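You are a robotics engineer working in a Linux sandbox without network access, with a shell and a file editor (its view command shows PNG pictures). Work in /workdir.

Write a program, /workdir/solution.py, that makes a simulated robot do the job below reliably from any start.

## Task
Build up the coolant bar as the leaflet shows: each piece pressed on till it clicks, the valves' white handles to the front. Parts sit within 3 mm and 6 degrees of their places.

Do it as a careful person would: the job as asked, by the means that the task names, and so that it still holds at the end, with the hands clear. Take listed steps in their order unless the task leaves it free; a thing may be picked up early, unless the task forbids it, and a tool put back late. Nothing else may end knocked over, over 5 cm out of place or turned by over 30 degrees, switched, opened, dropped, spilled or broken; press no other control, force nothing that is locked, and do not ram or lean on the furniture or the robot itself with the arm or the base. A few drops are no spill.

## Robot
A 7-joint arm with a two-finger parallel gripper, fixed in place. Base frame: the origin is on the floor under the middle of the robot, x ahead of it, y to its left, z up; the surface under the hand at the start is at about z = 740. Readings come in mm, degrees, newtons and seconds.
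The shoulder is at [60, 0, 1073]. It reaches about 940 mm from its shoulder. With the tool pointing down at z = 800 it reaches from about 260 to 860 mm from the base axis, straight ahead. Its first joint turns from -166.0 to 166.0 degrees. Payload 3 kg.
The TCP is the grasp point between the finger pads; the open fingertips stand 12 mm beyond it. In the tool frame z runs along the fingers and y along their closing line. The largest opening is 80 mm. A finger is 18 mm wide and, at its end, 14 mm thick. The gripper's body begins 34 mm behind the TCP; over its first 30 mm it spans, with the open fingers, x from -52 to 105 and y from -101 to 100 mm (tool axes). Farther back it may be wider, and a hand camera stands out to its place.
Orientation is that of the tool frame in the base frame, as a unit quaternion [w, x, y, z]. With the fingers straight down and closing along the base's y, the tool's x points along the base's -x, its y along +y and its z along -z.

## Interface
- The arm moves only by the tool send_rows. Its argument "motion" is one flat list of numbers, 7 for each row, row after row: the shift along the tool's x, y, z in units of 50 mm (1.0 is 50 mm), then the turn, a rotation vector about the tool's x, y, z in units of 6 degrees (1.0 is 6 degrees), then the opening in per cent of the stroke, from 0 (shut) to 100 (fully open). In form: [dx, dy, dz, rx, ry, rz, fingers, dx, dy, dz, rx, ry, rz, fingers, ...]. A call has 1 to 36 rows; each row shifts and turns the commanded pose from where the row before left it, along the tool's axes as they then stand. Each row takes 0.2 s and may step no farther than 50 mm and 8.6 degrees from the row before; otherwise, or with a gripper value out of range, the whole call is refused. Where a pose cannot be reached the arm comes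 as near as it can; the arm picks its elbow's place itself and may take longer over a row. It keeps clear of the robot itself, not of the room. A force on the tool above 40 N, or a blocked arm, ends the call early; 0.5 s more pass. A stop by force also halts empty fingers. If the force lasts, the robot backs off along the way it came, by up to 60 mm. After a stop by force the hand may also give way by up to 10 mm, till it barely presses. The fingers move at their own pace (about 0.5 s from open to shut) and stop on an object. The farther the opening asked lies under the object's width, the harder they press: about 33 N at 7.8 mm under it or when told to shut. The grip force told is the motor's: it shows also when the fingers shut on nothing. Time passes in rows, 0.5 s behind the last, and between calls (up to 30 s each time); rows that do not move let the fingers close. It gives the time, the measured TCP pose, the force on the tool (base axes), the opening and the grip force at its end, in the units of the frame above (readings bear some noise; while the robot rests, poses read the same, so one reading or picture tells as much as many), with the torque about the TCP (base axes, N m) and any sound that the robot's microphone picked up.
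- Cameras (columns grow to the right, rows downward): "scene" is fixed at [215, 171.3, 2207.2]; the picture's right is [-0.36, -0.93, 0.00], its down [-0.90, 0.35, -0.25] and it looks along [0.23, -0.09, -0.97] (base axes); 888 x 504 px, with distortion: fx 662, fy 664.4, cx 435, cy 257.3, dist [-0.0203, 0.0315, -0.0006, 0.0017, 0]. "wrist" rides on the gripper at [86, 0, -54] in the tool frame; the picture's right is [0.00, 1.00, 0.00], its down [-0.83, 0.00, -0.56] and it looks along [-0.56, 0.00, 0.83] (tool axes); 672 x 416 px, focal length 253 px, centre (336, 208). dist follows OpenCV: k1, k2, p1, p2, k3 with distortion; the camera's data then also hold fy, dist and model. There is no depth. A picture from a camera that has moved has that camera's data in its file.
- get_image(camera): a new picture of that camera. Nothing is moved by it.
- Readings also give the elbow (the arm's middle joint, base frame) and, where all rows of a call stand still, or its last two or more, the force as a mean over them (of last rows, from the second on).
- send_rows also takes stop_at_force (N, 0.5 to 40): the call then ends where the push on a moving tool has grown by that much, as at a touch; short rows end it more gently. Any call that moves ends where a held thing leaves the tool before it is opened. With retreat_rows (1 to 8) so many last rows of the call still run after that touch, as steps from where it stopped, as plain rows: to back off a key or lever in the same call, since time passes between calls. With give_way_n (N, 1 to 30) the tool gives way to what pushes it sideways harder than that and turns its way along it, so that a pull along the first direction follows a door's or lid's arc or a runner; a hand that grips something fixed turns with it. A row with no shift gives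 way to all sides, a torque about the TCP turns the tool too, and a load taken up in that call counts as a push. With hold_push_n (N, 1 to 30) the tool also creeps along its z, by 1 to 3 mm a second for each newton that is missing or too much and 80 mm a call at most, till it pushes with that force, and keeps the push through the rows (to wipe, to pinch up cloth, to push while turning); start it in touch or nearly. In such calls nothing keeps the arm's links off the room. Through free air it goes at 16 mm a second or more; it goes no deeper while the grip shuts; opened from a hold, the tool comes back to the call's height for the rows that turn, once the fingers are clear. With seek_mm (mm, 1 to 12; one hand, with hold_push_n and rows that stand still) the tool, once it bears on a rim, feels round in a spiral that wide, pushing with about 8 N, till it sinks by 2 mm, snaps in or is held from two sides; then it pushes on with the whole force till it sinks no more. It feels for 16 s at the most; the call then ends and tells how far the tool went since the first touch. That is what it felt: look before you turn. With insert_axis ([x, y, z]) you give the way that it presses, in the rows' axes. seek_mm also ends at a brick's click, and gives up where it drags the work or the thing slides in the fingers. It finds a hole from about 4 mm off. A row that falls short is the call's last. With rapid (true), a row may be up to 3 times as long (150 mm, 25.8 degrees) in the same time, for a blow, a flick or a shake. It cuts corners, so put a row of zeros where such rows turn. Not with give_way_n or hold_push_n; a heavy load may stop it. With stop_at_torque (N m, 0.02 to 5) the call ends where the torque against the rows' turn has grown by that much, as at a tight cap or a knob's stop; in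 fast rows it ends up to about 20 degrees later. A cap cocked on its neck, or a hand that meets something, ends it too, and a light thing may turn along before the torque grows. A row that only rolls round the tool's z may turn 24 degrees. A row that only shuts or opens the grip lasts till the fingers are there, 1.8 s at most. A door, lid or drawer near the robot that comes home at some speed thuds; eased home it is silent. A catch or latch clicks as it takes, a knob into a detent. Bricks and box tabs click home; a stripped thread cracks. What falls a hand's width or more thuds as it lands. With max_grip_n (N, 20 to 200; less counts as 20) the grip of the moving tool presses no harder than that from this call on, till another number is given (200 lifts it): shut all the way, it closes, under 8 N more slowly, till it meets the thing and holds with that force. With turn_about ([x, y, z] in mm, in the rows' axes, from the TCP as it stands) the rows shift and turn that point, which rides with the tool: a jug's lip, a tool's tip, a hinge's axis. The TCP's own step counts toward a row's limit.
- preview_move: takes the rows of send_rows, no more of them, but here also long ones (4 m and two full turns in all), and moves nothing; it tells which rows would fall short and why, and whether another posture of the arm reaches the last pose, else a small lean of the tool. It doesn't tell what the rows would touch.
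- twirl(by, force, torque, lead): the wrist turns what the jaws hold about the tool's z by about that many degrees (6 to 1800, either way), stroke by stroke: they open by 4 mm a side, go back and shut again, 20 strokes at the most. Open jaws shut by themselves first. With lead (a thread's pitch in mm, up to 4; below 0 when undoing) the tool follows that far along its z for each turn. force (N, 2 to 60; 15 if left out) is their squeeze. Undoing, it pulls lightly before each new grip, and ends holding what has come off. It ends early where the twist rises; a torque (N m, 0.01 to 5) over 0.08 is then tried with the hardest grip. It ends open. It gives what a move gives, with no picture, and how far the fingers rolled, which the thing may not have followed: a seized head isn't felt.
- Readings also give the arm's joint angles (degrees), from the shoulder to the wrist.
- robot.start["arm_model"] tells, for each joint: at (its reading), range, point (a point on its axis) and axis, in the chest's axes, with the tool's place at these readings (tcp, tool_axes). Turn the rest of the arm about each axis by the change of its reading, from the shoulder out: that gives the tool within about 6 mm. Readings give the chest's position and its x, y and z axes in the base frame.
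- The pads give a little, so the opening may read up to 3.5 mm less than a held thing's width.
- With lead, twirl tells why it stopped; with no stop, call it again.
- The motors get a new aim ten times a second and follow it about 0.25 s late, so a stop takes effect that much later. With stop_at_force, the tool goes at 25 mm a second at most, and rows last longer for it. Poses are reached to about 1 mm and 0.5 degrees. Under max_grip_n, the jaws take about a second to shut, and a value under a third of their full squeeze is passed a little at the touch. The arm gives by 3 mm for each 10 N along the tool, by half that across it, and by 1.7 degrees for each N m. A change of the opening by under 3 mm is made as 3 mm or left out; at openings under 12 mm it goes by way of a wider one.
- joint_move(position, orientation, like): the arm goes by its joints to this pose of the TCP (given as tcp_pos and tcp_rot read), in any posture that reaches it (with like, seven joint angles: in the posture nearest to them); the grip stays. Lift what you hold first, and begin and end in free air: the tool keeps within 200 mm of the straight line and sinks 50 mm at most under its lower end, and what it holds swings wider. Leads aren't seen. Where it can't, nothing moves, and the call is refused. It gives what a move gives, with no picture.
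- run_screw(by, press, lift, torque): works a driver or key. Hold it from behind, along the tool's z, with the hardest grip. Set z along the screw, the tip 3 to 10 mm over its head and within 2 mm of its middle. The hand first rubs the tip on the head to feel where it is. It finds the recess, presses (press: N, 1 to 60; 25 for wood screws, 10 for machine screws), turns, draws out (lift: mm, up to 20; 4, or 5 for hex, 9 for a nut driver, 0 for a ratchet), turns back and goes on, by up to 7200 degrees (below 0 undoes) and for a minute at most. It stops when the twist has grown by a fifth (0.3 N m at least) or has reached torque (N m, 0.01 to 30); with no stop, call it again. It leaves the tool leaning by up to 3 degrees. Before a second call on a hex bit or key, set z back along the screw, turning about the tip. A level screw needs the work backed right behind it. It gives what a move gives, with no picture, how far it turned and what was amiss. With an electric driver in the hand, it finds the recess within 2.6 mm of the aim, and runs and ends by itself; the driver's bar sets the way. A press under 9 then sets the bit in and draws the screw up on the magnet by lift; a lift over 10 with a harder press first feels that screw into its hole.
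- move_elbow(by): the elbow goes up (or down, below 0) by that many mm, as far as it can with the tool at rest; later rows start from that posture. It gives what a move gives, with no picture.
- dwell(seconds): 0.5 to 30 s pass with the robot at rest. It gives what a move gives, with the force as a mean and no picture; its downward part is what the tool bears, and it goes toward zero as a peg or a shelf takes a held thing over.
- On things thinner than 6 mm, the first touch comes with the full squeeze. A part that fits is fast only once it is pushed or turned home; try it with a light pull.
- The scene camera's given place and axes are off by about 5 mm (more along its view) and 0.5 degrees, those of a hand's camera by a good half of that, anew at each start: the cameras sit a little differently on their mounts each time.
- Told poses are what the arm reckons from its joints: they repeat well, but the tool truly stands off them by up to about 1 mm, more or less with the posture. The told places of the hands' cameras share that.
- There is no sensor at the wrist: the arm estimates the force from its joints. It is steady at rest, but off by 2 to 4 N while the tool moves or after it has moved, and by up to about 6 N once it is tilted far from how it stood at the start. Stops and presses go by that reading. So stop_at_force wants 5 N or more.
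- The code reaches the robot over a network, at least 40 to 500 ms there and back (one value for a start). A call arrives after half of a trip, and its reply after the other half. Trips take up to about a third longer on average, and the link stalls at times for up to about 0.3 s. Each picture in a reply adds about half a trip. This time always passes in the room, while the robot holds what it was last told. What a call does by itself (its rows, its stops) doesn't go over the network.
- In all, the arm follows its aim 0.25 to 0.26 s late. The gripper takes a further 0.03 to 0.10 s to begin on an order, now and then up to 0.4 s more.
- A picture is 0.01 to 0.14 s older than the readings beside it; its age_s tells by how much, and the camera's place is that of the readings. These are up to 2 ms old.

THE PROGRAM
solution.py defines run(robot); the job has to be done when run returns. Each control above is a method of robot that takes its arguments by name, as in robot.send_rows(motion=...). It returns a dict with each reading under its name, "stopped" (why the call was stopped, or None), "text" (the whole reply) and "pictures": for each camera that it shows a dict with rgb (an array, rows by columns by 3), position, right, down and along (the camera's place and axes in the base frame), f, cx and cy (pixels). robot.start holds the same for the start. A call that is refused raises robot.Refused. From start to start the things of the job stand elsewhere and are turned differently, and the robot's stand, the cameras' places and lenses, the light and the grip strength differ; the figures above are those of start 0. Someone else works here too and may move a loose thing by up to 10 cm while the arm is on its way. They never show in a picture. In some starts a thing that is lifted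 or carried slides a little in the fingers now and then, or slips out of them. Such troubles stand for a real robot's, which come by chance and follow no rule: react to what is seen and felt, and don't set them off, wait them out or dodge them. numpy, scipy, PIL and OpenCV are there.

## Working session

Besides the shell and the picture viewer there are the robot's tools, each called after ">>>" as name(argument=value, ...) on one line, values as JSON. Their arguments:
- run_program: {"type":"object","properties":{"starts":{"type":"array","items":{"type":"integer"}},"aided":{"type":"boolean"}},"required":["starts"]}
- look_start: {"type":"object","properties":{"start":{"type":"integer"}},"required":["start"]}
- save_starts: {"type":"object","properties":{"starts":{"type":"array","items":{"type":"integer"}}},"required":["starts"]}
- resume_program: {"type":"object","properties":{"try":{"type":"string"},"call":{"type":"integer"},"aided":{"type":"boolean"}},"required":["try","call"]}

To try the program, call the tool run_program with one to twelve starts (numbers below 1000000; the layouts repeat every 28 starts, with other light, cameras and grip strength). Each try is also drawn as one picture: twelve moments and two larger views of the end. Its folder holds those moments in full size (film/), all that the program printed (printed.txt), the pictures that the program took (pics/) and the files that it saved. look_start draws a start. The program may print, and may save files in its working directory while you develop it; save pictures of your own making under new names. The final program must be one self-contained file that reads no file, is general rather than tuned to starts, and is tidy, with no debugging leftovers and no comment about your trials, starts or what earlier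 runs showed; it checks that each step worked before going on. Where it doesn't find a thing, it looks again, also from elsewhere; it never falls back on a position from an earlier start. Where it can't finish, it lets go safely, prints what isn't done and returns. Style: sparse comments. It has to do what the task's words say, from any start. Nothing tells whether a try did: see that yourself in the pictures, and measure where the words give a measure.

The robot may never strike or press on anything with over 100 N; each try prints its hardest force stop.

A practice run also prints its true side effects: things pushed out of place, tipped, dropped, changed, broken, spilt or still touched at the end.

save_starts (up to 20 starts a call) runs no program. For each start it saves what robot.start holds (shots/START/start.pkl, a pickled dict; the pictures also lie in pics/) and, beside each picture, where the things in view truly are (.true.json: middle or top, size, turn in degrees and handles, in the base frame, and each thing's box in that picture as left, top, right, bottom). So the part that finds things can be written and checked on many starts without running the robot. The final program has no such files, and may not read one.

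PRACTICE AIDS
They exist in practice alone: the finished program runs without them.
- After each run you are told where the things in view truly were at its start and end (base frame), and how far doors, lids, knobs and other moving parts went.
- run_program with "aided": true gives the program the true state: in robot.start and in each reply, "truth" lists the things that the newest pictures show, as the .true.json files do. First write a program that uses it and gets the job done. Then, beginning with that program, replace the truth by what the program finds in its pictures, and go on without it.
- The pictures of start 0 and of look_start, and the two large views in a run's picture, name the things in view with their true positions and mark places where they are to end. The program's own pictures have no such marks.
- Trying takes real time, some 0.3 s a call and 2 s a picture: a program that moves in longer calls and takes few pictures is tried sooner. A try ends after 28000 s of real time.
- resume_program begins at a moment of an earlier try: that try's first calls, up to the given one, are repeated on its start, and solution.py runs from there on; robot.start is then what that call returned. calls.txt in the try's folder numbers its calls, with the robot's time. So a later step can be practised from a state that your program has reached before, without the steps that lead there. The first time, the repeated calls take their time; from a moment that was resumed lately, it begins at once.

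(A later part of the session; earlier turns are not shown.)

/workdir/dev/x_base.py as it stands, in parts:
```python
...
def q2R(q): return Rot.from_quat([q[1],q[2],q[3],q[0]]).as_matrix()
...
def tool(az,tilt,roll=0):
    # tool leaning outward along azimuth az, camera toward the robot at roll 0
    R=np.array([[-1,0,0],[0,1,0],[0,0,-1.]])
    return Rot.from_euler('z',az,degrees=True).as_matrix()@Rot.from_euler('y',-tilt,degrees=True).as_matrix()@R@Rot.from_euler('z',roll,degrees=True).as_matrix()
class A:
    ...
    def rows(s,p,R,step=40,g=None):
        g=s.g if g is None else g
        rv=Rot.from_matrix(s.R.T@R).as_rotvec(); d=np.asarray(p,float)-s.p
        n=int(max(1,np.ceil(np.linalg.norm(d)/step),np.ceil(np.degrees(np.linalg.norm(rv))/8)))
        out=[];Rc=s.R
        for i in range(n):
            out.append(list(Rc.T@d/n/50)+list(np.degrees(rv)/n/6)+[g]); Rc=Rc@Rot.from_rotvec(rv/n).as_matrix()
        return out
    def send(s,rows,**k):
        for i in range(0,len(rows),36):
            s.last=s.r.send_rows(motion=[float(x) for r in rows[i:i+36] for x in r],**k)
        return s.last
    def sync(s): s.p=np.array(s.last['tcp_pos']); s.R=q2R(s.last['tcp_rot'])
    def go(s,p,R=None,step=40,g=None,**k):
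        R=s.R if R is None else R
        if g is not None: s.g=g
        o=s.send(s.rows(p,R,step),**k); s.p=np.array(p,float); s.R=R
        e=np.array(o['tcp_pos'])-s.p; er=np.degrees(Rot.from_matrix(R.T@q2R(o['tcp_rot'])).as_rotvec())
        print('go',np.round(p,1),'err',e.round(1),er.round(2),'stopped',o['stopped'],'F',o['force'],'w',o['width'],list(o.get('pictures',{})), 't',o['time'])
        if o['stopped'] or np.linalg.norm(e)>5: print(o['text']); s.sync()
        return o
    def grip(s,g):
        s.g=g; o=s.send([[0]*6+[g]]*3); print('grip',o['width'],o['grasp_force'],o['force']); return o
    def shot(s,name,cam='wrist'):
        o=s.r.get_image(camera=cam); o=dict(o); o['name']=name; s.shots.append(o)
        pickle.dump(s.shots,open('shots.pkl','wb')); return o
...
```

View /workdir/v/m.png

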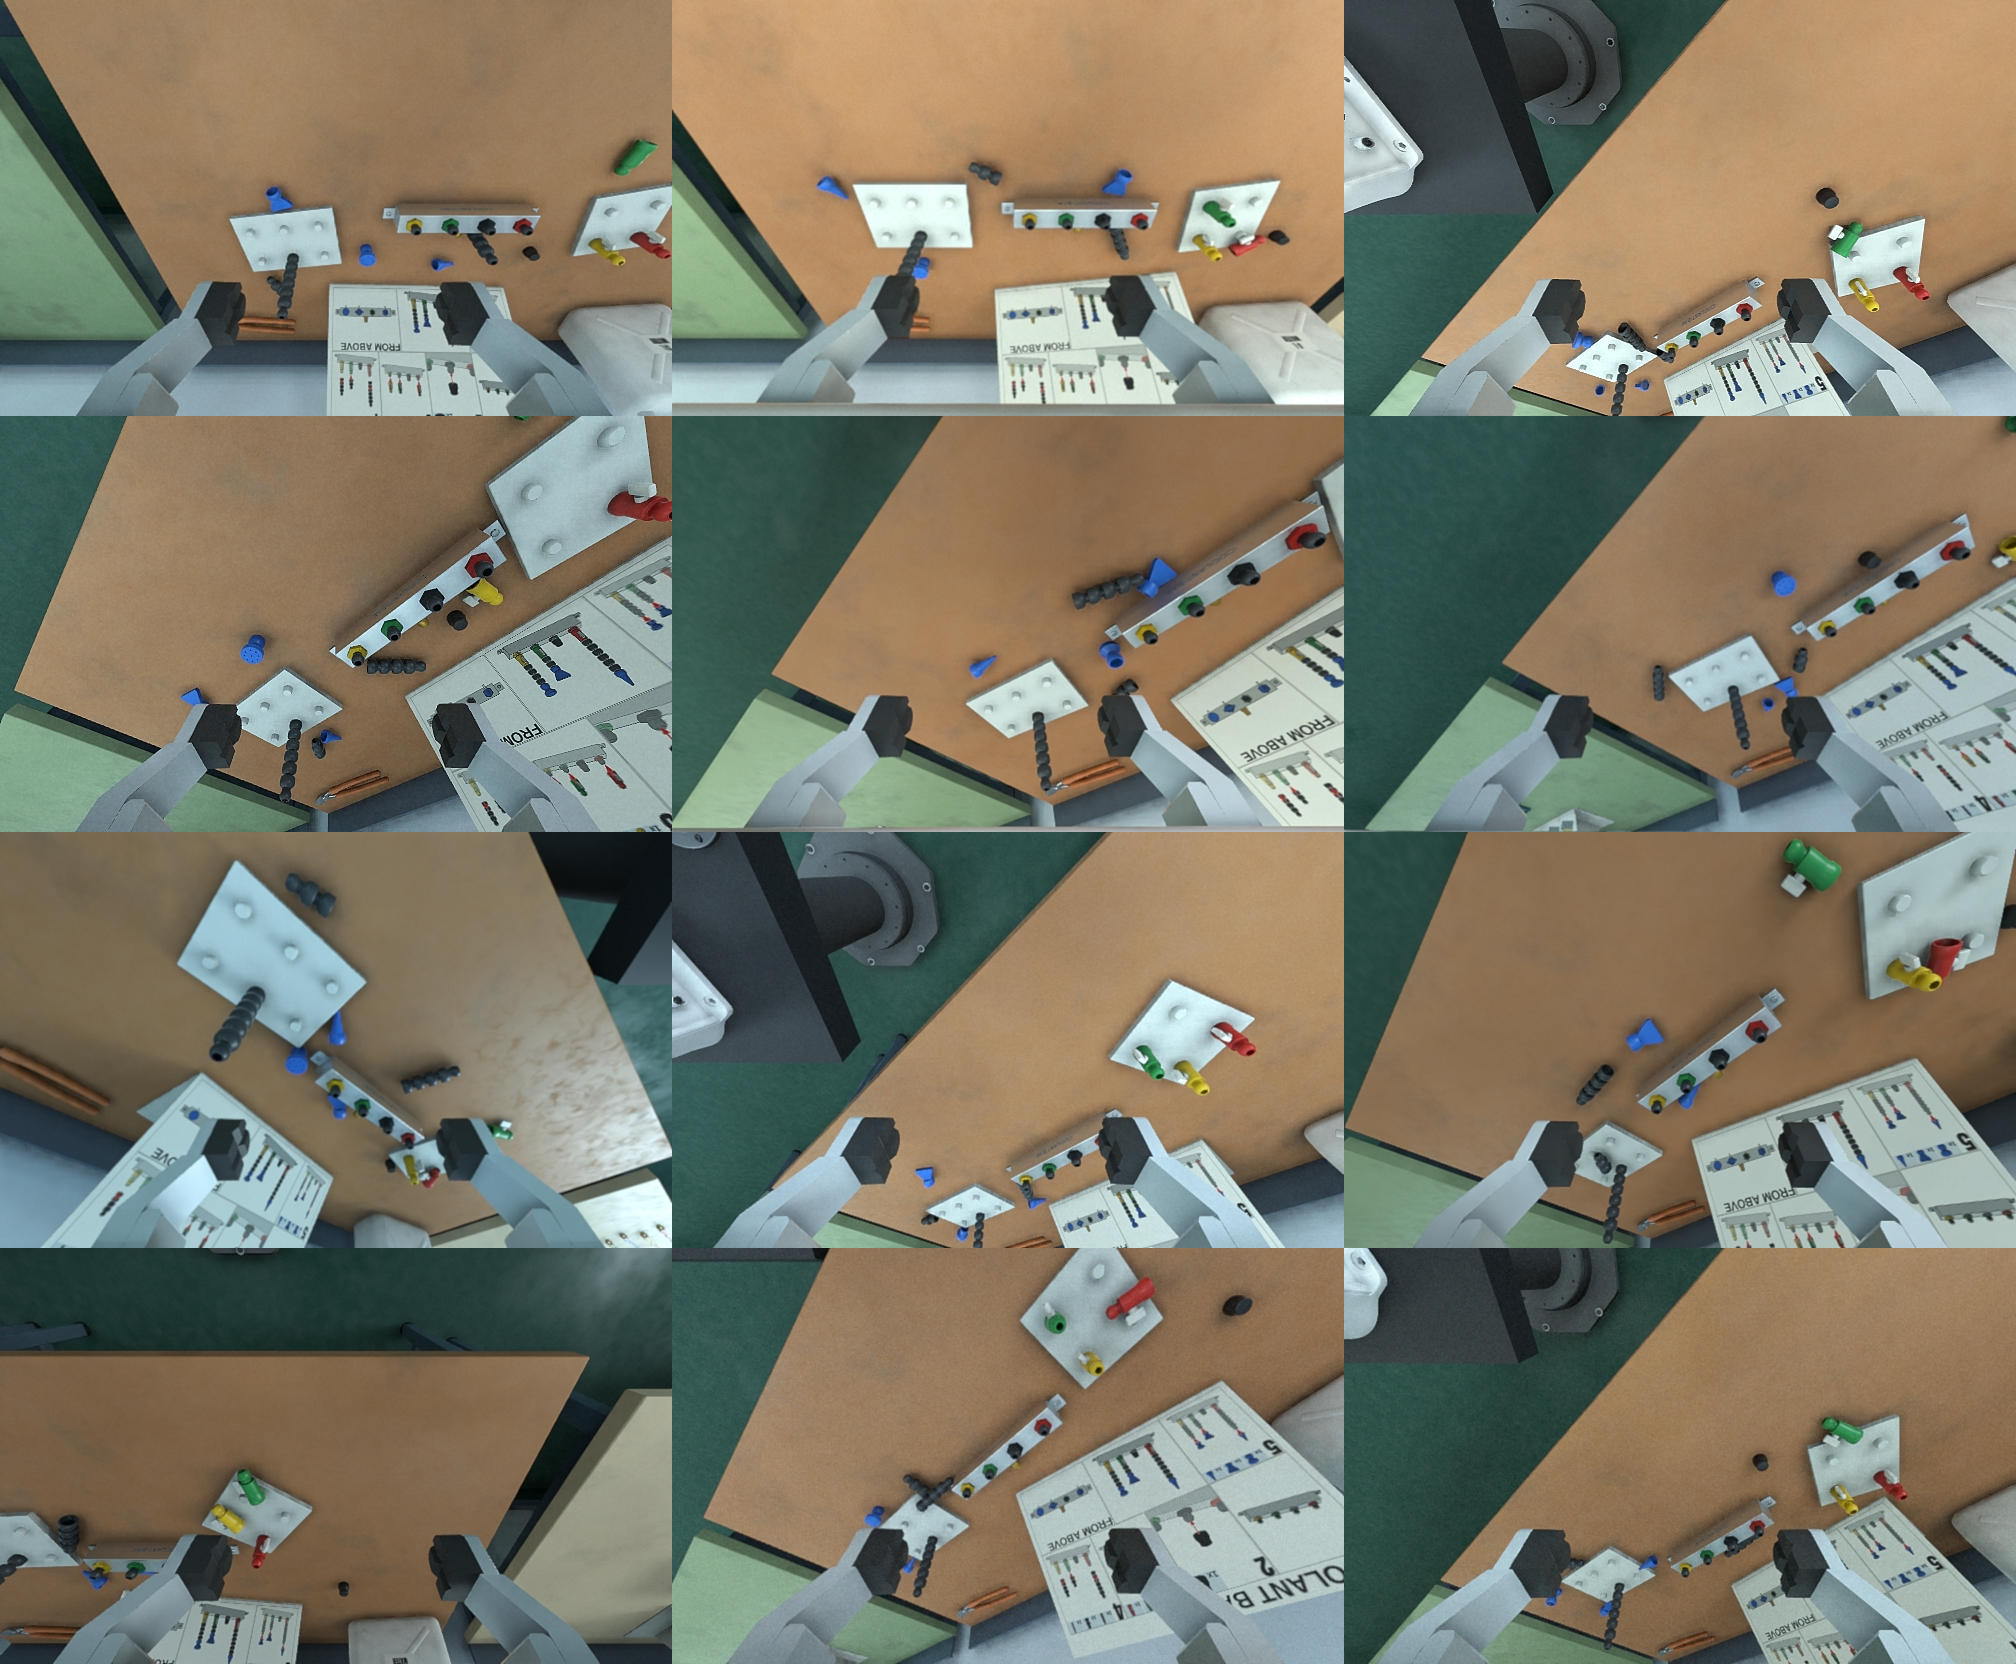

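```bash
cd /workdir; cat > dev/ba.py <<'EOF'
import pickle,cv2,numpy as np,sys
from scipy.spatial.transform import Rotation as Rot
from scipy.optimize import least_squares
def cam(p,x=np.zeros(6)):
    R=np.array([p['right'],p['down'],p['along']]).T
    u,_,vt=np.linalg.svd(R);R=u@vt
    return R@Rot.from_rotvec(np.radians(x[3:])).as_matrix(), np.array(p['position'])+R@x[:3]
def rays(p,uv,x,c0=-0.5):
    R,t=cam(p,x); d=np.c_[(uv[:,0]-p['cx']-c0)/p['f'],(uv[:,1]-p['cy']-c0)/p['f'],np.ones(len(uv))]@R.T
    return t,d/np.linalg.norm(d,axis=1)[:,None]
def matches(P):
    sift=cv2.SIFT_create(contrastThreshold=0.03,enable_precise_upscale=True); F=[]
    for p in P:
        g=cv2.cvtColor(p['rgb'],cv2.COLOR_RGB2GRAY)
        m=np.full(g.shape,255,np.uint8)
        cv2.fillPoly(m,[np.array([[60,416],[190,265],[262,265],[262,360],[200,416]]),np.array([[612,416],[490,265],[415,265],[415,360],[480,416]])],0)
        k,d=sift.detectAndCompute(g,m); F.append((np.array([a.pt for a in k]),d))
    M=[]
    for i in range(len(P)):
        for j in range(i):
            if len(F[i][0])<3 or len(F[j][0])<3: continue
            if np.linalg.norm(np.array(P[i]['position'])-P[j]['position'])<25: continue
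            mm=[a for a,b in cv2.BFMatcher().knnMatch(F[i][1],F[j][1],k=2) if a.distance<0.7*b.distance]
            if len(mm)<6: continue
            M.append((i,j,F[i][0][[a.queryIdx for a in mm]],F[j][0][[a.trainIdx for a in mm]]))
    return M
def res(x,P,M):
    out=[]
    for i,j,a,b in M:
        t1,d1=rays(P[i],a,x);t2,d2=rays(P[j],b,x)
        B=t2-t1;B/=np.linalg.norm(B)
        e=np.cross(d1,d2)@B
        out.append(253*e/np.sqrt((np.cross(B,d1)**2).sum(1)+(np.cross(B,d2)**2).sum(1)))
    return np.concatenate(out)
def solve(P):
    M=matches(P); x=np.zeros(6)
    for s in (3,1,0.5):
        r=least_squares(lambda x:np.r_[res(x,P,M),x[:3]/20,x[3:]/2],x,loss='cauchy',f_scale=s); x=r.x
    e=res(x,P,M); print(len(e),x.round(2),np.median(abs(e)),np.median(abs(res(x*0,P,M))),np.sqrt(np.diag(np.linalg.inv(r.jac.T@r.jac))).round(2))
    return x
def tri(obs,x):
    A=np.zeros((3,3));b=np.zeros(3);L=[]
    for p,uv in obs:
        t,d=rays(p,np.array([uv],float),x);d=d[0];N=np.eye(3)-np.outer(d,d);A+=N;b+=N@t;L.append((N,t))
    X=np.linalg.solve(A,b); return X,[round(float(np.linalg.norm(N@(X-t))),2) for N,t in L]
def proj(p,X,x):
    R,t=cam(p,x); c=(np.atleast_2d(X)-t)@R
    return c[:,:2]/c[:,2:]*p['f']+[p['cx']-.5,p['cy']-.5]
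if __name__=='__main__':
    S=pickle.load(open(sys.argv[1]+'/shots.pkl','rb')); P=[s['pictures']['wrist'] for s in S if 'wrist' in s['pictures']]
    x=solve(P)
    D={s['name']:s['pictures']['wrist'] for s in S}
    def uv(X,Y): return [671-((X%1008+.5)/1.5-.5),415-((Y%624+.5)/1.5-.5)]
    pts={'red':[(355,285),(1132,284),(124,917),(1089,908)],'blk':[(456,285),(1260,285),(257,917),(1237,908)],'grn':[(555,285),(1396,285),(389,917),(1384,908)],'yel':[(656,285),(1527,285),(518,917),(1528,908)],
     'fl':[(320,331),(1082,345),(113,965),(1012,972)],'fr':[(690,331),(1583,346),(566,965),(1592,972)],'br':[(678,286),(1574,294),(563,898),(1578,936)]}
    for n,l in pts.items(): print(n,*tri([(D[v],uv(*q)) for v,q in zip(['bar','bar2','bar3','bar4'],l)],x))
EOF
python3 dev/ba.py runs/003_start0
```

```text
7006 [-0.25  0.35  0.4  -0.17  0.02 -0.13] 0.6872727878927498 0.7677620372615086 [1.1  0.97 0.51 0.03 0.03 0.01]
red [596.36357646  99.13954993 802.14054733] [1.09, 1.2, 0.91, 2.51]
blk [596.29573503  33.89742153 802.34057215] [1.37, 0.56, 1.16, 1.57]
grn [597.37566006 -31.36677393 801.57471571] [0.46, 0.39, 0.55, 1.06]
yel [597.409544   -96.36381805 801.90459815] [0.92, 0.24, 0.47, 0.66]
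fl [574.99354657 123.21382638 780.74873305] [0.45, 0.67, 0.32, 0.67]
fr [ 575.93502499 -123.09505538  780.49029169] [1.27, 1.23, 0.23, 0.48]
br [ 613.39334374 -123.16896371  780.45969854] [0.63, 0.96, 0.63, 0.7]
```

```bash
cd /workdir; cat dev/x_base.py > solution.py; cat >> solution.py <<'EOF'
def run(robot):
    a=A(robot)
    T={t['name']:t for t in robot.start['truth']}
    def truth(n,name):
        o=a.shot(name)
        print('   TRUTH',[t for t in o['truth'] if t['name']==n])
    def press(p,R,z0,z1,step=1.0):
        a.go([p[0],p[1],z0],R)
        z=z0
        while z>z1:
            z-=step
            o=a.send(a.rows([p[0],p[1],z],R)); a.p=np.array([p[0],p[1],z])
            extra=[l for l in o['text'].split('\n') if not l.startswith(('time','tcp','force','ft_','width','grasp','joint','elbow','chest'))]
            print('  z',round(z,1),o['tcp_pos'],o['force'],o['ft_torque'],o['width'],extra)
            if o['stopped']: a.sync(); break
            if any('click' in e for e in extra): print(o.keys()); break
    def job(n,xy,zg,R,port,R2,ztop,zfoot,hi=960):
        a.go([xy[0],xy[1],hi],R,g=60); a.go([xy[0],xy[1],zg+30],R); a.go([xy[0],xy[1],zg],R,step=10)
        a.shot(n+'_pre'); a.grip(0); truth(n,n+'_grip')
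        a.go([xy[0],xy[1],zg+30],R,step=10); a.go([xy[0],xy[1],hi],R); truth(n,n+'_lift')
        a.go([port[0],port[1],hi],R2); z=ztop+zg-zfoot
        a.go([port[0],port[1],z+10],R2); truth(n,n+'_above')
        press(port,R2,z+0,z-26)
        truth(n,n+'_on')
        a.grip(60); truth(n,n+'_open'); a.go([port[0],port[1],hi],R2); truth(n,n+'_done')
    def axis(n):
        t=T[n]; h=np.radians(t['yaw']-90); return np.array(t['centre'][:2])-8*np.array([np.cos(h),np.sin(h)])
    job('blanking cap',[696,179],755,tool(0,0),[596.7,33.5],tool(0,0),802,740,hi=900)
    job('red valve',axis('red valve'),786,tool(13,0),[596.4+2,98.5],tool(0,0),802,752,hi=920)
    job('yellow valve',axis('yellow valve'),786,tool(25,0),[597.3,-96.5+3],tool(10,0),802,752,hi=920)
    a.go([600,-200,1000])
    job('medium jointed pipe',[632,31],816,tool(0,0),[597.3,-96.5],tool(0,0),845,740,hi=980)
    job('long jointed pipe',[705,-330],871,tool(0,0),[596.4,98.5],tool(0,0),845,752,hi=1080)
    a.go([500,0,1100]); a.shot('end','scene')
EOF
```

```text
(no output)
```

>>> run_program(starts=[0], aided=true)

```text
start 0: the program ran to its end; ended at 197 s after 216 calls; force stops 1, the hardest at 40 N; side effects: none; picture: runs/004_start0/film.png
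truly, at the start (base frame, mm): blanking cap middle [696.0, 179.0, 752.0], turned -42.0 degrees; red valve middle [638.0, 367.0, 781.0], turned -77.0 degrees; green valve middle [480.0, 258.0, 750.0], turned 73.0 degrees; yellow valve middle [655.0, 291.0, 781.0], turned -65.0 degrees; long jointed pipe middle [705.0, -330.0, 823.0], turned -82.0 degrees; short jointed pipe middle [797.0, -378.0, 753.0], turned -61.0 degrees; medium jointed pipe middle [632.0, 31.0, 789.0], turned 129.0 degrees; jet nozzle middle [730.0, 2.0, 749.0], turned 16.0 degrees; fan nozzle middle [562.0, -346.0, 750.0], turned 105.0 degrees; rose nozzle middle [690.0, -174.0, 759.0], turned 39.0 degrees; pipe board middle [666.0, -335.0, 751.0], turned -82.0 degrees
truly, at the end (base frame, mm): blanking cap middle [595.0, 32.0, 803.0], turned -43.0 degrees; red valve middle [598.0, 98.0, 822.0], turned -87.0 degrees; green valve middle [480.0, 258.0, 750.0], turned 73.0 degrees; yellow valve middle [777.0, -56.0, 750.0], turned 61.0 degrees; long jointed pipe middle [603.0, 99.0, 905.0], turned -82.0 degrees; short jointed pipe middle [797.0, -378.0, 753.0], turned -61.0 degrees; medium jointed pipe middle [595.0, -97.0, 840.0], turned 152.0 degrees; jet nozzle middle [730.0, 2.0, 749.0], turned 16.0 degrees; fan nozzle middle [562.0, -346.0, 750.0], turned 105.0 degrees; rose nozzle middle [690.0, -174.0, 759.0], turned 39.0 degrees
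stops so far: 1, the hardest at 40 N']
  z 952.0 [595.7, 98.6, 952.8] [-1.0, 1.5, 3.6] [-0.15, -0.06, 0.18] 24.6 ['stops so far: 1, the hardest at 40 N']
  z 951.0 [595.8, 98.6, 952.8] [-1.6, 1.5, 5.4] [-0.14, -0.04, 0.18] 24.6 ['stops so far: 1, the hardest at 40 N']
  z 950.0 [595.7, 98.8, 952.6] [-0.8, 0.7, 6.9] [-0.13, -0.23, 0.14] 24.6 ['stops so far: 1, the hardest at 40 N']
  z 949.0 [596.2, 98.8, 952.5] [-1.8, 0.7, 9.3] [-0.12, -0.14, 0.14] 24.6 ['stops so far: 1, the hardest at 40 N']
  z 948.0 [596.1, 99.0, 952.4] [-1.3, 0.3, 11.2] [-0.16, -0.17, 0.12] 24.6 ['stops so far: 1, the hardest at 40 N']
  z 947.0 [596.1, 99.1, 952.3] [-1.5, 0.1, 13.1] [-0.16, -0.15, 0.11] 24.6 ['stops so far: 1, the hardest at 40 N']
  z 946.0 [596.3, 99.2, 952.3] [-1.9, 0.1, 15.3] [-0.19, -0.09, 0.13] 24.6 ['stops so far: 1, the hardest at 40 N']
  z 945.0 [596.4, 98.9, 952.4] [-1.7, 1.0, 16.9] [-0.12, -0.04, 0.13] 24.6 ['stops so far: 1, the hardest at 40 N']
  z 944.0 [596.9, 99.4, 952.3] [-1.6, 0.2, 18.4] [-0.16, 0.04, 0.11] 24.6 ['stops so far: 1, the hardest at 40 N']
  z 943.0 [597.3, 99.2, 952.3] [-1.9, 0.4, 20.2] [-0.09, 0.03, 0.09] 24.6 ['stops so far: 1, the hardest at 40 N']
  z 942.0 [597.2, 99.3, 952.2] [-1.2, 0.1, 21.7] [-0.1, -0.02, 0.07] 24.6 ['stops so far: 1, the hardest at 40 N']
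  z 941.0 [597.1, 99.4, 952.2] [-1.3, 0.1, 23.4] [-0.12, 0.01, 0.06] 24.6 ['stops so far: 1, the hardest at 40 N']
  z 940.0 [597.4, 99.6, 952.1] [-1.6, 0.2, 25.5] [-0.12, 0.0, 0.06] 24.6 ['stops so far: 1, the hardest at 40 N']
  z 939.0 [597.9, 99.7, 951.9] [-2.0, 0.1, 27.3] [-0.13, -0.05, 0.0] 24.6 ['stops so far: 1, the hardest at 40 N']
  z 938.0 [598.0, 99.4, 951.9] [-2.2, 1.2, 27.5] [-0.08, -0.09, 0.03] 24.6 ['stops so far: 1, the hardest at 40 N']
   TRUTH [{'name': 'long jointed pipe', 'centre': [604.0, 100.0, 905.0], 'size': [26.0, 26.0, 141.0], 'yaw': -82.0, 'tilt': 9, 'foot_top_z': [833.0, 977.0]}]
grip 47.7 0.1 [-0.6, 0.8, -0.8]
   TRUTH [{'name': 'long jointed pipe', 'centre': [603.0, 99.0, 905.0], 'size': [26.0, 26.0, 141.0], 'yaw': -82.0, 'tilt': 9, 'foot_top_z': [833.0, 978.0]}]
go [ 596.4   98.5 1080. ] err [-1.8  0.5 -0.3] [ 0.23 -0.23 -0.23] stopped None F [-0.1, 0.1, -1.3] w 47.7 [] t 195.0
   TRUTH [{'name': 'long jointed pipe', 'centre': [603.0, 99.0, 905.0], 'size': [26.0, 26.0, 141.0], 'yaw': -82.0, 'tilt': 9, 'foot_top_z': [833.0, 978.0]}]
go [ 500    0 1100] err [-1.6 -0.2 -1.1] [ 0.11 -0.34 -0.34] stopped None F [1.0, 1.7, 0.1] w 47.7 [] t 196.7
```

```bash
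cd /workdir; sed -e "s/, 'size[^]]*\]//; s/'stops so far: 1, the hardest at 40 N'//" runs/004_start0/printed.txt | grep -v "^go" | cut -c1-220 | head -190
```

```text
grip 24.6 33.3 [0.1, 1.4, 0.1]
   TRUTH [{'name': 'blanking cap', 'centre': [696.0, 180.0, 752.0], 'yaw': -42.0, 'tilt': 0, 'foot_top_z': [740.0, 764.0]}]
   TRUTH [{'name': 'blanking cap', 'centre': [697.0, 180.0, 897.0], 'yaw': -42.0, 'tilt': 0, 'foot_top_z': [885.0, 909.0]}]
   TRUTH [{'name': 'blanking cap', 'centre': [597.0, 35.0, 824.0], 'yaw': -42.0, 'tilt': 0, 'foot_top_z': [812.0, 836.0]}]
  z 816.0 [595.8, 33.6, 816.7] [-0.4, -1.1, 0.9] [0.11, 0.07, 0.17] 24.6 []
  z 815.0 [595.8, 33.5, 815.9] [-1.8, -2.1, 2.7] [0.04, 0.1, 0.16] 24.6 []
  z 814.0 [595.6, 33.2, 815.1] [-2.5, -2.7, 4.4] [0.01, 0.11, 0.15] 24.6 []
  z 813.0 [595.5, 32.8, 814.8] [-2.9, -2.7, 4.8] [0.01, 0.12, 0.16] 24.6 []
  z 812.0 [595.4, 32.4, 814.0] [-4.8, -2.6, 5.2] [0.02, 0.16, 0.13] 24.6 []
  z 811.0 [595.2, 32.2, 813.0] [-6.8, -4.1, 7.8] [-0.05, 0.21, 0.08] 24.6 []
  z 810.0 [595.3, 32.1, 812.5] [-5.5, -4.5, 7.7] [-0.07, 0.18, 0.08] 24.6 []
  z 809.0 [594.7, 32.2, 809.2] [-5.7, -4.4, 3.4] [-0.01, 0.09, 0.12] 24.6 []
  z 808.0 [594.4, 32.1, 807.5] [-5.2, -3.4, 3.1] [-0.07, 0.08, 0.14] 24.6 []
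  z 807.0 [594.3, 32.1, 807.2] [-5.0, -3.3, 2.9] [-0.07, 0.07, 0.14] 24.6 []
  z 806.0 [594.4, 32.1, 807.0] [-5.8, -3.4, 5.4] [-0.07, 0.06, 0.15] 24.6 []
  z 805.0 [594.7, 32.1, 806.7] [-6.8, -3.5, 7.6] [-0.05, 0.05, 0.14] 24.6 []
  z 804.0 [594.7, 32.1, 806.5] [-8.0, -3.5, 10.4] [-0.06, 0.08, 0.14] 24.6 []
  z 803.0 [594.2, 31.7, 805.9] [-9.2, -3.2, 10.1] [-0.26, 0.02, 0.19] 24.6 ['heard: snap']
  z 802.0 [594.2, 31.7, 805.8] [-10.0, -5.0, 13.0] [-0.14, 0.07, 0.16] 24.6 []
  z 801.0 [594.2, 31.7, 805.8] [-10.9, -4.9, 15.3] [-0.15, 0.09, 0.17] 24.6 []
  z 800.0 [594.2, 31.7, 805.8] [-11.9, -4.4, 17.4] [-0.24, 0.06, 0.17] 24.6 []
  z 799.0 [594.3, 31.7, 805.8] [-12.9, -4.6, 19.9] [-0.23, 0.09, 0.19] 24.6 []
  z 798.0 [594.3, 31.7, 805.7] [-13.5, -4.8, 21.2] [-0.24, 0.11, 0.22] 24.6 []
  z 797.0 [594.6, 31.8, 805.2] [-13.6, -4.5, 23.3] [-0.2, 0.17, 0.26] 24.6 []
  z 796.0 [594.7, 31.8, 805.0] [-13.9, -4.5, 23.5] [-0.2, 0.18, 0.26] 24.6 []
  z 795.0 [595.2, 31.9, 804.2] [-14.5, -5.2, 25.2] [-0.15, 0.11, 0.28] 24.6 []
  z 794.0 [595.2, 31.9, 804.2] [-12.9, -4.0, 25.4] [-0.18, 0.07, 0.27] 24.6 []
  z 793.0 [595.2, 31.9, 804.2] [-13.8, -4.0, 28.2] [-0.17, 0.06, 0.26] 24.6 []
  z 792.0 [595.3, 31.9, 804.1] [-14.5, -3.9, 30.1] [-0.18, 0.08, 0.23] 24.6 []
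  z 791.0 [595.3, 31.9, 804.1] [-15.5, -4.2, 31.9] [-0.16, 0.08, 0.24] 24.6 []
   TRUTH [{'name': 'blanking cap', 'centre': [595.0, 32.0, 803.0], 'yaw': -43.0, 'tilt': 1, 'foot_top_z': [791.0, 815.0]}]
grip 47.6 0.0 [-0.5, 0.3, 0.9]
   TRUTH [{'name': 'blanking cap', 'centre': [595.0, 32.0, 803.0], 'yaw': -43.0, 'tilt': 0, 'foot_top_z': [791.0, 815.0]}]
   TRUTH [{'name': 'blanking cap', 'centre': [595.0, 32.0, 803.0], 'yaw': -43.0, 'tilt': 0, 'foot_top_z': [791.0, 815.0]}]
grip 22.1 33.2 [0.1, -0.3, 0.1]
   TRUTH [{'name': 'red valve', 'centre': [637.0, 369.0, 781.0], 'yaw': -77.0, 'tilt': 1, 'foot_top_z': [752.0, 810.0]}]
   TRUTH [{'name': 'red valve', 'centre': [637.0, 369.0, 915.0], 'yaw': -77.0, 'tilt': 1, 'foot_top_z': [886.0, 944.0]}]
   TRUTH [{'name': 'red valve', 'centre': [590.0, 100.0, 841.0], 'yaw': -90.0, 'tilt': 1, 'foot_top_z': [812.0, 870.0]}]
  z 835.0 [597.1, 98.6, 835.8] [-1.4, -0.6, 2.2] [0.09, 0.12, 0.19] 22.1 []
  z 834.0 [596.8, 98.4, 834.3] [-5.5, -1.0, 4.7] [0.01, 0.11, 0.01] 22.1 []
  z 833.0 [596.8, 98.4, 834.3] [-5.7, -1.1, 5.4] [0.02, 0.11, 0.01] 22.1 []
  z 832.0 [596.9, 98.4, 834.3] [-6.2, -1.1, 7.4] [0.01, 0.15, 0.0] 22.1 []
  z 831.0 [596.8, 98.3, 833.7] [-5.4, -1.0, 7.5] [-0.13, 0.19, 0.0] 22.1 []
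  z 830.0 [596.5, 98.0, 832.1] [-4.2, -2.5, 7.8] [-0.06, 0.18, 0.07] 22.1 []
  z 829.0 [597.3, 97.6, 830.4] [-3.5, -2.3, 5.0] [-0.14, 0.24, 0.17] 22.1 []
  z 828.0 [597.2, 97.6, 830.0] [-2.9, -1.7, 5.8] [-0.13, 0.23, 0.18] 22.1 []
  z 827.0 [597.1, 97.3, 829.6] [-3.9, -1.8, 8.7] [-0.14, 0.27, 0.18] 22.1 []
  z 826.0 [597.1, 97.3, 829.1] [-5.1, -2.4, 9.7] [-0.15, 0.22, 0.15] 22.1 []
  z 825.0 [597.3, 97.5, 829.0] [-5.7, -4.0, 10.4] [-0.19, 0.3, 0.15] 22.1 []
  z 824.0 [597.4, 97.5, 828.8] [-4.6, -2.4, 12.1] [-0.2, 0.39, 0.13] 22.1 []
  z 823.0 [597.5, 97.5, 827.7] [-5.6, -1.8, 13.2] [-0.22, 0.27, 0.15] 22.1 []
  z 822.0 [597.7, 97.5, 827.5] [-5.9, -1.8, 14.9] [-0.21, 0.27, 0.14] 22.1 []
  z 821.0 [598.3, 97.4, 827.0] [-5.5, -1.9, 17.0] [-0.21, 0.33, 0.14] 22.1 []
  z 820.0 [598.3, 97.5, 827.0] [-4.9, -2.5, 17.2] [-0.24, 0.32, 0.15] 22.1 []
  z 819.0 [598.4, 97.5, 826.7] [-5.7, -3.1, 18.8] [-0.19, 0.28, 0.15] 22.1 []
  z 818.0 [598.9, 97.5, 826.5] [-5.3, -3.6, 20.9] [-0.17, 0.26, 0.17] 22.1 []
  z 817.0 [598.5, 97.4, 824.3] [-4.3, -3.5, 19.5] [-0.11, 0.13, 0.22] 22.1 ['heard: snap']
  z 816.0 [598.6, 97.4, 824.3] [-6.0, -2.5, 20.0] [-0.16, 0.15, 0.17] 22.1 []
  z 815.0 [598.6, 97.4, 824.3] [-6.8, -2.7, 22.3] [-0.15, 0.18, 0.18] 22.1 []
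  z 814.0 [598.6, 97.4, 824.3] [-7.6, -3.0, 24.3] [-0.14, 0.22, 0.19] 22.1 []
  z 813.0 [598.6, 97.4, 824.3] [-8.3, -3.1, 26.5] [-0.15, 0.25, 0.17] 22.1 []
  z 812.0 [598.7, 97.4, 824.2] [-9.2, -3.3, 28.8] [-0.16, 0.26, 0.17] 22.1 []
  z 811.0 [598.8, 97.4, 824.2] [-10.0, -3.4, 30.9] [-0.15, 0.26, 0.16] 22.1 []
  z 810.0 [598.8, 97.4, 824.2] [-8.8, -4.2, 32.5] [-0.19, 0.22, 0.24] 22.1 []
   TRUTH [{'name': 'red valve', 'centre': [591.0, 98.0, 821.0], 'yaw': -87.0, 'tilt': 9, 'foot_top_z': [789.0, 853.0]}]
grip 48.2 0.1 [0.3, 1.0, 1.1]
   TRUTH [{'name': 'red valve', 'centre': [591.0, 98.0, 821.0], 'yaw': -87.0, 'tilt': 9, 'foot_top_z': [789.0, 853.0]}]
   TRUTH [{'name': 'red valve', 'centre': [591.0, 98.0, 821.0], 'yaw': -87.0, 'tilt': 9, 'foot_top_z': [789.0, 853.0]}]
grip 22.0 32.7 [0.7, 0.1, 0.7]
   TRUTH [{'name': 'yellow valve', 'centre': [655.0, 292.0, 781.0], 'yaw': -65.0, 'tilt': 0, 'foot_top_z': [752.0, 810.0]}]
   TRUTH [{'name': 'yellow valve', 'centre': [654.0, 293.0, 915.0], 'yaw': -65.0, 'tilt': 0, 'foot_top_z': [886.0, 944.0]}]
   TRUTH [{'name': 'yellow valve', 'centre': [590.0, -93.0, 841.0], 'yaw': -80.0, 'tilt': 0, 'foot_top_z': [812.0, 870.0]}]
  z 835.0 [597.1, -93.1, 837.1] [-0.6, 2.7, 5.3] [-0.04, -0.07, 0.25] 22.0 []
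  z 834.0 [597.2, -93.1, 837.1] [-2.3, 1.5, 8.1] [-0.1, -0.01, 0.24] 22.0 []
  z 833.0 [597.2, -93.1, 837.1] [-2.5, 3.4, 10.2] [-0.06, -0.02, 0.24] 22.0 []
  z 832.0 [597.3, -93.1, 837.0] [-4.0, 2.1, 12.3] [-0.11, 0.02, 0.19] 22.0 []
  z 831.0 [597.3, -93.1, 837.0] [-4.3, 3.7, 14.6] [-0.06, 0.01, 0.19] 22.0 []
  z 830.0 [597.4, -93.1, 837.0] [-5.9, 2.5, 17.0] [-0.12, 0.05, 0.13] 22.0 []
  z 829.0 [597.3, -93.1, 837.0] [-3.6, 3.3, 17.9] [-0.03, 0.0, 0.16] 22.0 []
  z 828.0 [597.4, -93.1, 837.0] [-4.2, 3.7, 20.0] [-0.05, 0.02, 0.15] 22.0 []
  z 827.0 [597.4, -93.1, 837.0] [-5.0, 4.0, 22.1] [-0.07, 0.04, 0.15] 22.0 []
  z 826.0 [597.5, -93.1, 837.0] [-5.8, 4.2, 24.6] [-0.08, 0.07, 0.15] 22.0 []
  z 825.0 [597.7, -93.0, 836.9] [-6.4, 4.4, 26.7] [-0.1, 0.07, 0.14] 22.0 []
  z 824.0 [598.3, -92.7, 836.9] [-7.2, 4.7, 28.6] [-0.13, 0.06, 0.13] 22.0 []
  z 823.0 [598.7, -92.6, 836.8] [-7.6, 4.9, 30.2] [-0.14, 0.07, 0.13] 22.0 []
  z 822.0 [600.0, -92.0, 836.1] [-4.8, 6.5, 30.5] [-0.19, 0.14, 0.08] 22.1 []
  z 821.0 [600.3, -91.9, 836.0] [-4.4, 6.5, 31.1] [-0.21, 0.14, 0.08] 22.1 []
  z 820.0 [600.4, -91.8, 836.0] [-2.6, 5.5, 32.7] [-0.19, 0.17, 0.09] 22.3 []
  z 819.0 [600.7, -91.8, 835.9] [-2.4, 7.2, 34.6] [-0.16, 0.18, 0.09] 22.3 []
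  z 818.0 [601.1, -92.0, 835.5] [-3.1, 8.4, 37.0] [-0.32, 0.14, 0.1] 22.3 []
  z 817.0 [601.8, -92.5, 835.6] [-0.2, -0.1, 0.0] [-0.08, 0.06, 0.06] 22.3 [, 'stopped in row 1: the force on the tool passed its limit at 40 N (the readings are from after the stop); the commanded pose is now the measur
   TRUTH [{'name': 'yellow valve', 'centre': [594.0, -93.0, 832.0], 'yaw': -80.0, 'tilt': 7, 'foot_top_z': [801.0, 864.0]}]
grip 48.2 0.1 [-0.7, 1.6, 1.3]
   TRUTH [{'name': 'yellow valve', 'centre': [777.0, -56.0, 750.0], 'yaw': 61.0, 'tilt': 94, 'foot_top_z': [729.0, 770.0]}]
   TRUTH [{'name': 'yellow valve', 'centre': [777.0, -56.0, 750.0], 'yaw': 61.0, 'tilt': 94, 'foot_top_z': [729.0, 770.0]}]
grip 24.8 33.5 [0.1, 0.7, 1.2]
   TRUTH [{'name': 'medium jointed pipe', 'centre': [632.0, 32.0, 789.0], 'yaw': 129.0, 'tilt': 1, 'foot_top_z': [740.0, 839.0]}]
   TRUTH [{'name': 'medium jointed pipe', 'centre': [631.0, 32.0, 954.0], 'yaw': 129.0, 'tilt': 1, 'foot_top_z': [904.0, 1003.0]}]
   TRUTH [{'name': 'medium jointed pipe', 'centre': [597.0, -95.0, 904.0], 'yaw': 129.0, 'tilt': 1, 'foot_top_z': [855.0, 953.0]}]
  z 920.0 [597.1, -95.5, 919.4] [0.9, 1.7, -0.3] [-0.08, 0.16, 0.27] 24.8 []
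  z 919.0 [597.1, -95.9, 918.3] [0.3, 0.5, 0.2] [0.17, 0.12, 0.23] 24.8 []
  z 918.0 [596.9, -95.8, 917.1] [0.1, 0.6, 0.8] [0.08, -0.03, 0.33] 24.8 []
  z 917.0 [597.2, -95.9, 916.1] [0.9, -0.4, 0.6] [0.14, 0.12, 0.17] 24.8 []
  z 916.0 [597.2, -95.8, 914.7] [0.6, -0.6, 1.3] [0.22, 0.08, 0.18] 24.8 []
  z 915.0 [597.0, -95.9, 913.9] [0.8, 0.3, 1.1] [0.04, 0.12, 0.15] 24.8 []
  z 914.0 [597.0, -95.9, 914.0] [0.8, 0.3, 1.0] [0.04, 0.12, 0.16] 24.8 []
  z 913.0 [597.3, -95.8, 912.3] [-0.1, 1.0, 0.8] [-0.07, 0.01, 0.17] 24.8 []
  z 912.0 [596.9, -96.0, 911.2] [0.1, 1.3, 1.5] [-0.12, 0.02, 0.13] 24.8 []
  z 911.0 [597.3, -95.8, 910.2] [0.1, 1.0, 2.6] [-0.11, 0.04, 0.18] 24.8 []
  z 910.0 [597.0, -95.8, 909.0] [-0.5, 0.4, 2.1] [-0.04, -0.01, 0.14] 24.8 []
  z 909.0 [597.2, -95.9, 908.0] [-0.7, 0.8, 1.2] [-0.05, -0.08, 0.16] 24.8 []
  z 908.0 [597.0, -95.7, 906.7] [0.2, 0.7, 1.5] [-0.12, -0.01, 0.07] 24.8 []
  z 907.0 [597.0, -95.8, 906.2] [-0.3, 0.1, 0.1] [0.06, -0.04, 0.06] 24.8 []
  z 906.0 [597.1, -95.6, 905.2] [0.0, 0.3, 0.8] [-0.07, 0.03, 0.17] 24.8 []
  z 905.0 [597.2, -95.6, 904.2] [0.4, 0.6, 0.4] [0.0, 0.07, 0.07] 24.8 []
  z 904.0 [597.0, -95.6, 903.0] [-0.8, 0.2, 0.4] [0.05, -0.05, 0.17] 24.8 []
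  z 903.0 [596.9, -95.7, 901.9] [-0.8, 0.6, 1.4] [-0.01, -0.08, 0.15] 24.8 []
  z 902.0 [597.1, -95.7, 900.8] [-0.4, -0.3, 0.4] [0.12, -0.04, 0.14] 24.8 []
  z 901.0 [597.2, -95.7, 900.9] [-0.4, -0.5, 0.4] [0.14, -0.04, 0.14] 24.8 []
  z 900.0 [597.0, -95.9, 899.4] [-0.3, 1.2, 1.6] [-0.03, 0.05, 0.06] 24.8 []
  z 899.0 [597.1, -95.6, 897.9] [0.0, 1.0, 1.7] [-0.07, 0.03, 0.12] 24.8 []
  z 898.0 [597.0, -95.6, 897.2] [0.2, 1.1, 1.5] [0.02, 0.11, 0.03] 24.8 []
  z 897.0 [596.9, -95.8, 896.1] [0.2, 0.9, 1.8] [0.03, 0.11, 0.09] 24.8 []
  z 896.0 [597.0, -95.7, 894.8] [0.2, 0.1, 1.2] [0.13, 0.05, 0.11] 24.8 []
  z 895.0 [597.0, -95.7, 894.3] [0.0, 1.2, 0.6] [-0.06, 0.02, 0.08] 24.8 []
   TRUTH [{'name': 'medium jointed pipe', 'centre': [597.0, -95.0, 868.0], 'yaw': 129.0, 'tilt': 1, 'foot_top_z': [819.0, 918.0]}]
grip 47.7 0.1 [0.1, 1.1, 0.8]
   TRUTH [{'name': 'medium jointed pipe', 'centre': [595.0, -97.0, 840.0], 'yaw': 152.0, 'tilt': 0, 'foot_top_z': [791.0, 889.0]}]
   TRUTH [{'name': 'medium jointed pipe', 'centre': [595.0, -97.0, 840.0], 'yaw': 152.0, 'tilt': 0, 'foot_top_z': [791.0, 889.0]}]
grip 24.6 33.5 [-0.7, 1.2, 0.4]
   TRUTH [{'name': 'long jointed pipe', 'centre': [705.0, -329.0, 823.0], 'yaw': -82.0, 'tilt': 0, 'foot_top_z': [752.0, 894.0]}]
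   TRUTH [{'name': 'long jointed pipe', 'centre': [705.0, -329.0, 1032.0], 'yaw': -82.0, 'tilt': 0, 'foot_top_z': [961.0, 1102.0]}]
   TRUTH [{'name': 'long jointed pipe', 'centre': [595.0, 100.0, 926.0], 'yaw': -82.0, 'tilt': 0, 'foot_top_z': [855.0, 997.0]}]
  z 963.0 [596.2, 99.1, 966.4] [-0.9, -0.1, 9.9] [-0.13, 0.06, 0.06] 24.6 []
  z 962.0 [596.3, 99.2, 966.3] [-0.8, -0.3, 11.7] [-0.15, 0.04, 0.07] 24.6 []
  z 961.0 [596.3, 98.8, 966.3] [-1.4, 1.1, 13.4] [-0.1, -0.06, 0.14] 24.6 []
  z 960.0 [597.1, 99.0, 966.0] [-2.0, 0.1, 15.1] [-0.18, -0.22, 0.16] 24.6 []
  z 959.0 [596.7, 98.9, 965.8] [-1.8, 0.6, 16.2] [-0.17, -0.19, 0.13] 24.6 []
  z 958.0 [596.5, 98.6, 965.4] [-1.7, 0.7, 15.6] [-0.17, -0.18, 0.13] 24.6 []
  z 957.0 [595.5, 98.7, 956.6] [0.0, 0.2, 0.3] [0.03, -0.06, 0.15] 24.6 []
  z 956.0 [595.5, 98.7, 955.1] [-0.1, 0.6, 0.6] [-0.08, -0.06, 0.13] 24.6 []
  z 955.0 [595.7, 98.6, 953.8] [0.1, 1.3, 1.3] [-0.18, -0.03, 0.21] 24.6 []
  z 954.0 [595.8, 98.7, 952.8] [-0.1, 2.0, 0.5] [-0.08, -0.17, 0.21] 24.6 []
  z 953.0 [595.7, 98.6, 952.8] [-0.3, 1.4, 0.9] [-0.13, -0.09, 0.17] 24.6 []
  z 952.0 [595.7, 98.6, 952.8] [-1.0, 1.5, 3.6] [-0.15, -0.06, 0.18] 24.6 []
  z 951.0 [595.8, 98.6, 952.8] [-1.6, 1.5, 5.4] [-0.14, -0.04, 0.18] 24.6 []
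  z 950.0 [595.7, 98.8, 952.6] [-0.8, 0.7, 6.9] [-0.13, -0.23, 0.14] 24.6 []
  z 949.0 [596.2, 98.8, 952.5] [-1.8, 0.7, 9.3] [-0.12, -0.14, 0.14] 24.6 []
  z 948.0 [596.1, 99.0, 952.4] [-1.3, 0.3, 11.2] [-0.16, -0.17, 0.12] 24.6 []
  z 947.0 [596.1, 99.1, 952.3] [-1.5, 0.1, 13.1] [-0.16, -0.15, 0.11] 24.6 []
  z 946.0 [596.3, 99.2, 952.3] [-1.9, 0.1, 15.3] [-0.19, -0.09, 0.13] 24.6 []
  z 945.0 [596.4, 98.9, 952.4] [-1.7, 1.0, 16.9] [-0.12, -0.04, 0.13] 24.6 []
  z 944.0 [596.9, 99.4, 952.3] [-1.6, 0.2, 18.4] [-0.16, 0.04, 0.11] 24.6 []
  z 943.0 [597.3, 99.2, 952.3] [-1.9, 0.4, 20.2] [-0.09, 0.03, 0.09] 24.6 []
  z 942.0 [597.2, 99.3, 952.2] [-1.2, 0.1, 21.7] [-0.1, -0.02, 0.07] 24.6 []
  z 941.0 [597.1, 99.4, 952.2] [-1.3, 0.1, 23.4] [-0.12, 0.01, 0.06] 24.6 []
  z 940.0 [597.4, 99.6, 952.1] [-1.6, 0.2, 25.5] [-0.12, 0.0, 0.06] 24.6 []
  z 939.0 [597.9, 99.7, 951.9] [-2.0, 0.1, 27.3] [-0.13, -0.05, 0.0] 24.6 []
  z 938.0 [598.0, 99.4, 951.9] [-2.2, 1.2, 27.5] [-0.08, -0.09, 0.03] 24.6 []
   TRUTH [{'name': 'long jointed pipe', 'centre': [604.0, 100.0, 905.0], 'yaw': -82.0, 'tilt': 9, 'foot_top_z': [833.0, 977.0]}]
grip 47.7 0.1 [-0.6, 0.8, -0.8]
   TRUTH [{'name': 'long jointed pipe', 'centre': [603.0, 99.0, 905.0], 'yaw': -82.0, 'tilt': 9, 'foot_top_z': [833.0, 978.0]}]
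   TRUTH [{'name': 'long jointed pipe', 'centre': [603.0, 99.0, 905.0], 'yaw': -82.0, 'tilt': 9, 'foot_top_z': [833.0, 978.0]}]
```

View /workdir/runs/004_start0/film.png

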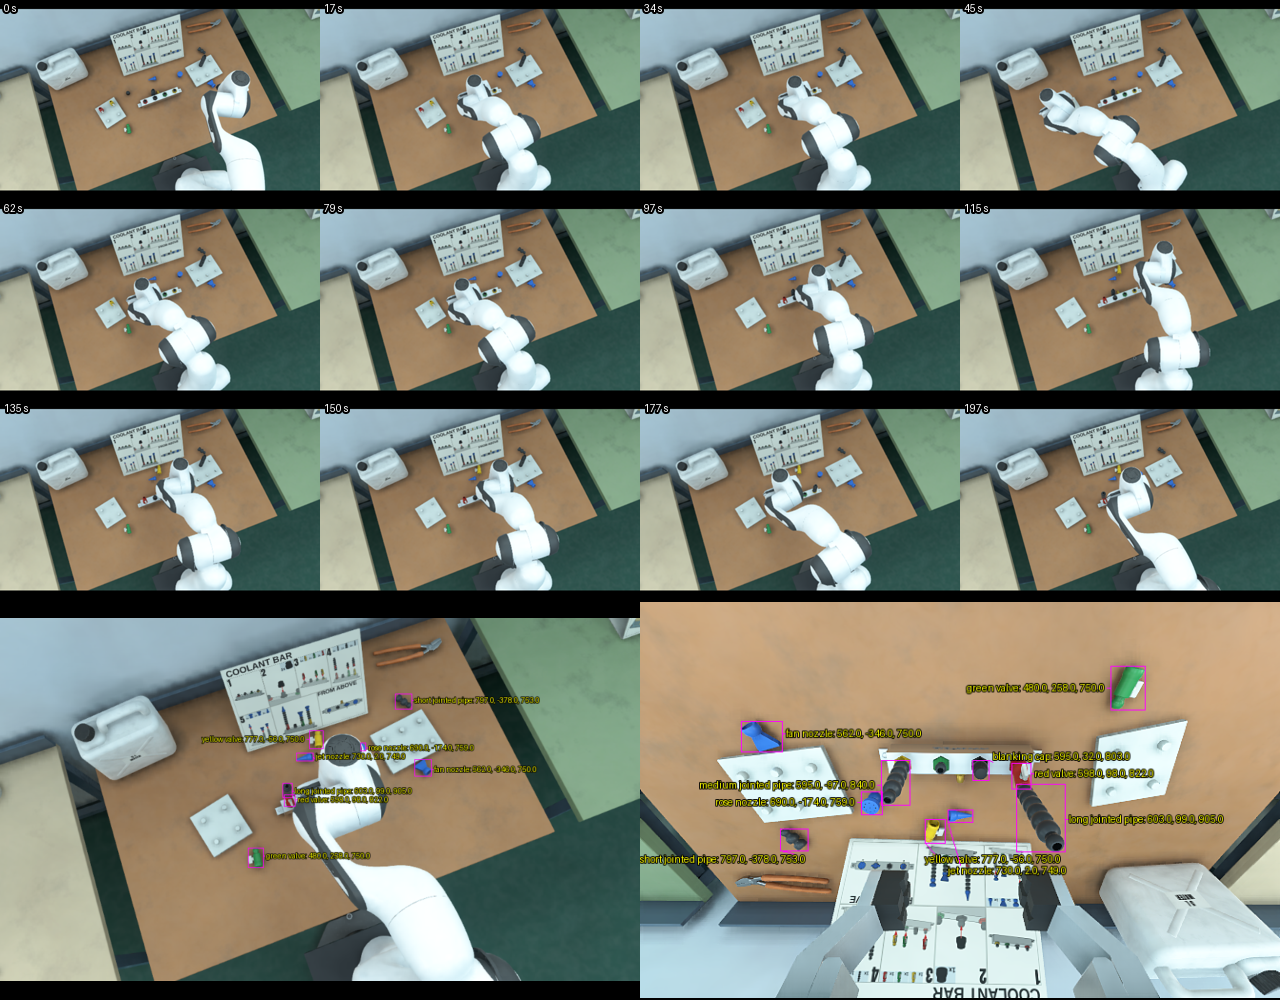

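```bash
cd /workdir; cat dev/x_base.py > solution.py; cat >> solution.py <<'EOF'
def run(robot):
    a=A(robot)
    # hand outline: light touches on the bench
    def probe(R,xy,z0,tag):
        a.go([xy[0],xy[1],z0+40],R); a.go([xy[0],xy[1],z0],R)
        o=a.send(a.rows([xy[0],xy[1],745],R,step=3)[:36],stop_at_force=6); a.sync()
        Rm=q2R(o['tcp_rot'])
        print('PROBE',tag,'down in tool',(Rm.T@[0,0,-1]).round(3),'h',round(o['tcp_pos'][2]-740,1),o['force'],o['ft_torque'],o['joint angles'],o['stopped'])
        a.go([xy[0],xy[1],z0+40],R)
    a.go([400,-100,1000],tool(0,0),g=35)
    a.go([400,-100,900],tool(90,0))
    for t,z0 in ((0,765),(20,775),(30,790),(40,810),(50,820),(60,840)):
        probe(tool(90,t),[400,0],z0,f'cam low {t}')
    a.go([400,-100,900],tool(90,0))
    for t,z0 in ((-30,775),(-45,780),(-55,785),(-62,790),(-70,800),(-80,820)):
        probe(tool(90,t),[400,-100],z0,f'cam high {t}')
    a.go([400,-100,900],tool(90,0))
    a.go([400,-100,900],tool(0,0))
    for t,z0 in ((20,775),(30,785),(45,810),(-20,775),(-30,785),(-45,810)):
        probe(tool(0,0)@Rot.from_euler('x',t,degrees=True).as_matrix(),[400,-80],z0,f'side {t}')
    a.go([400,-100,1000],tool(0,0))
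EOF
```

```text
(no output)
```

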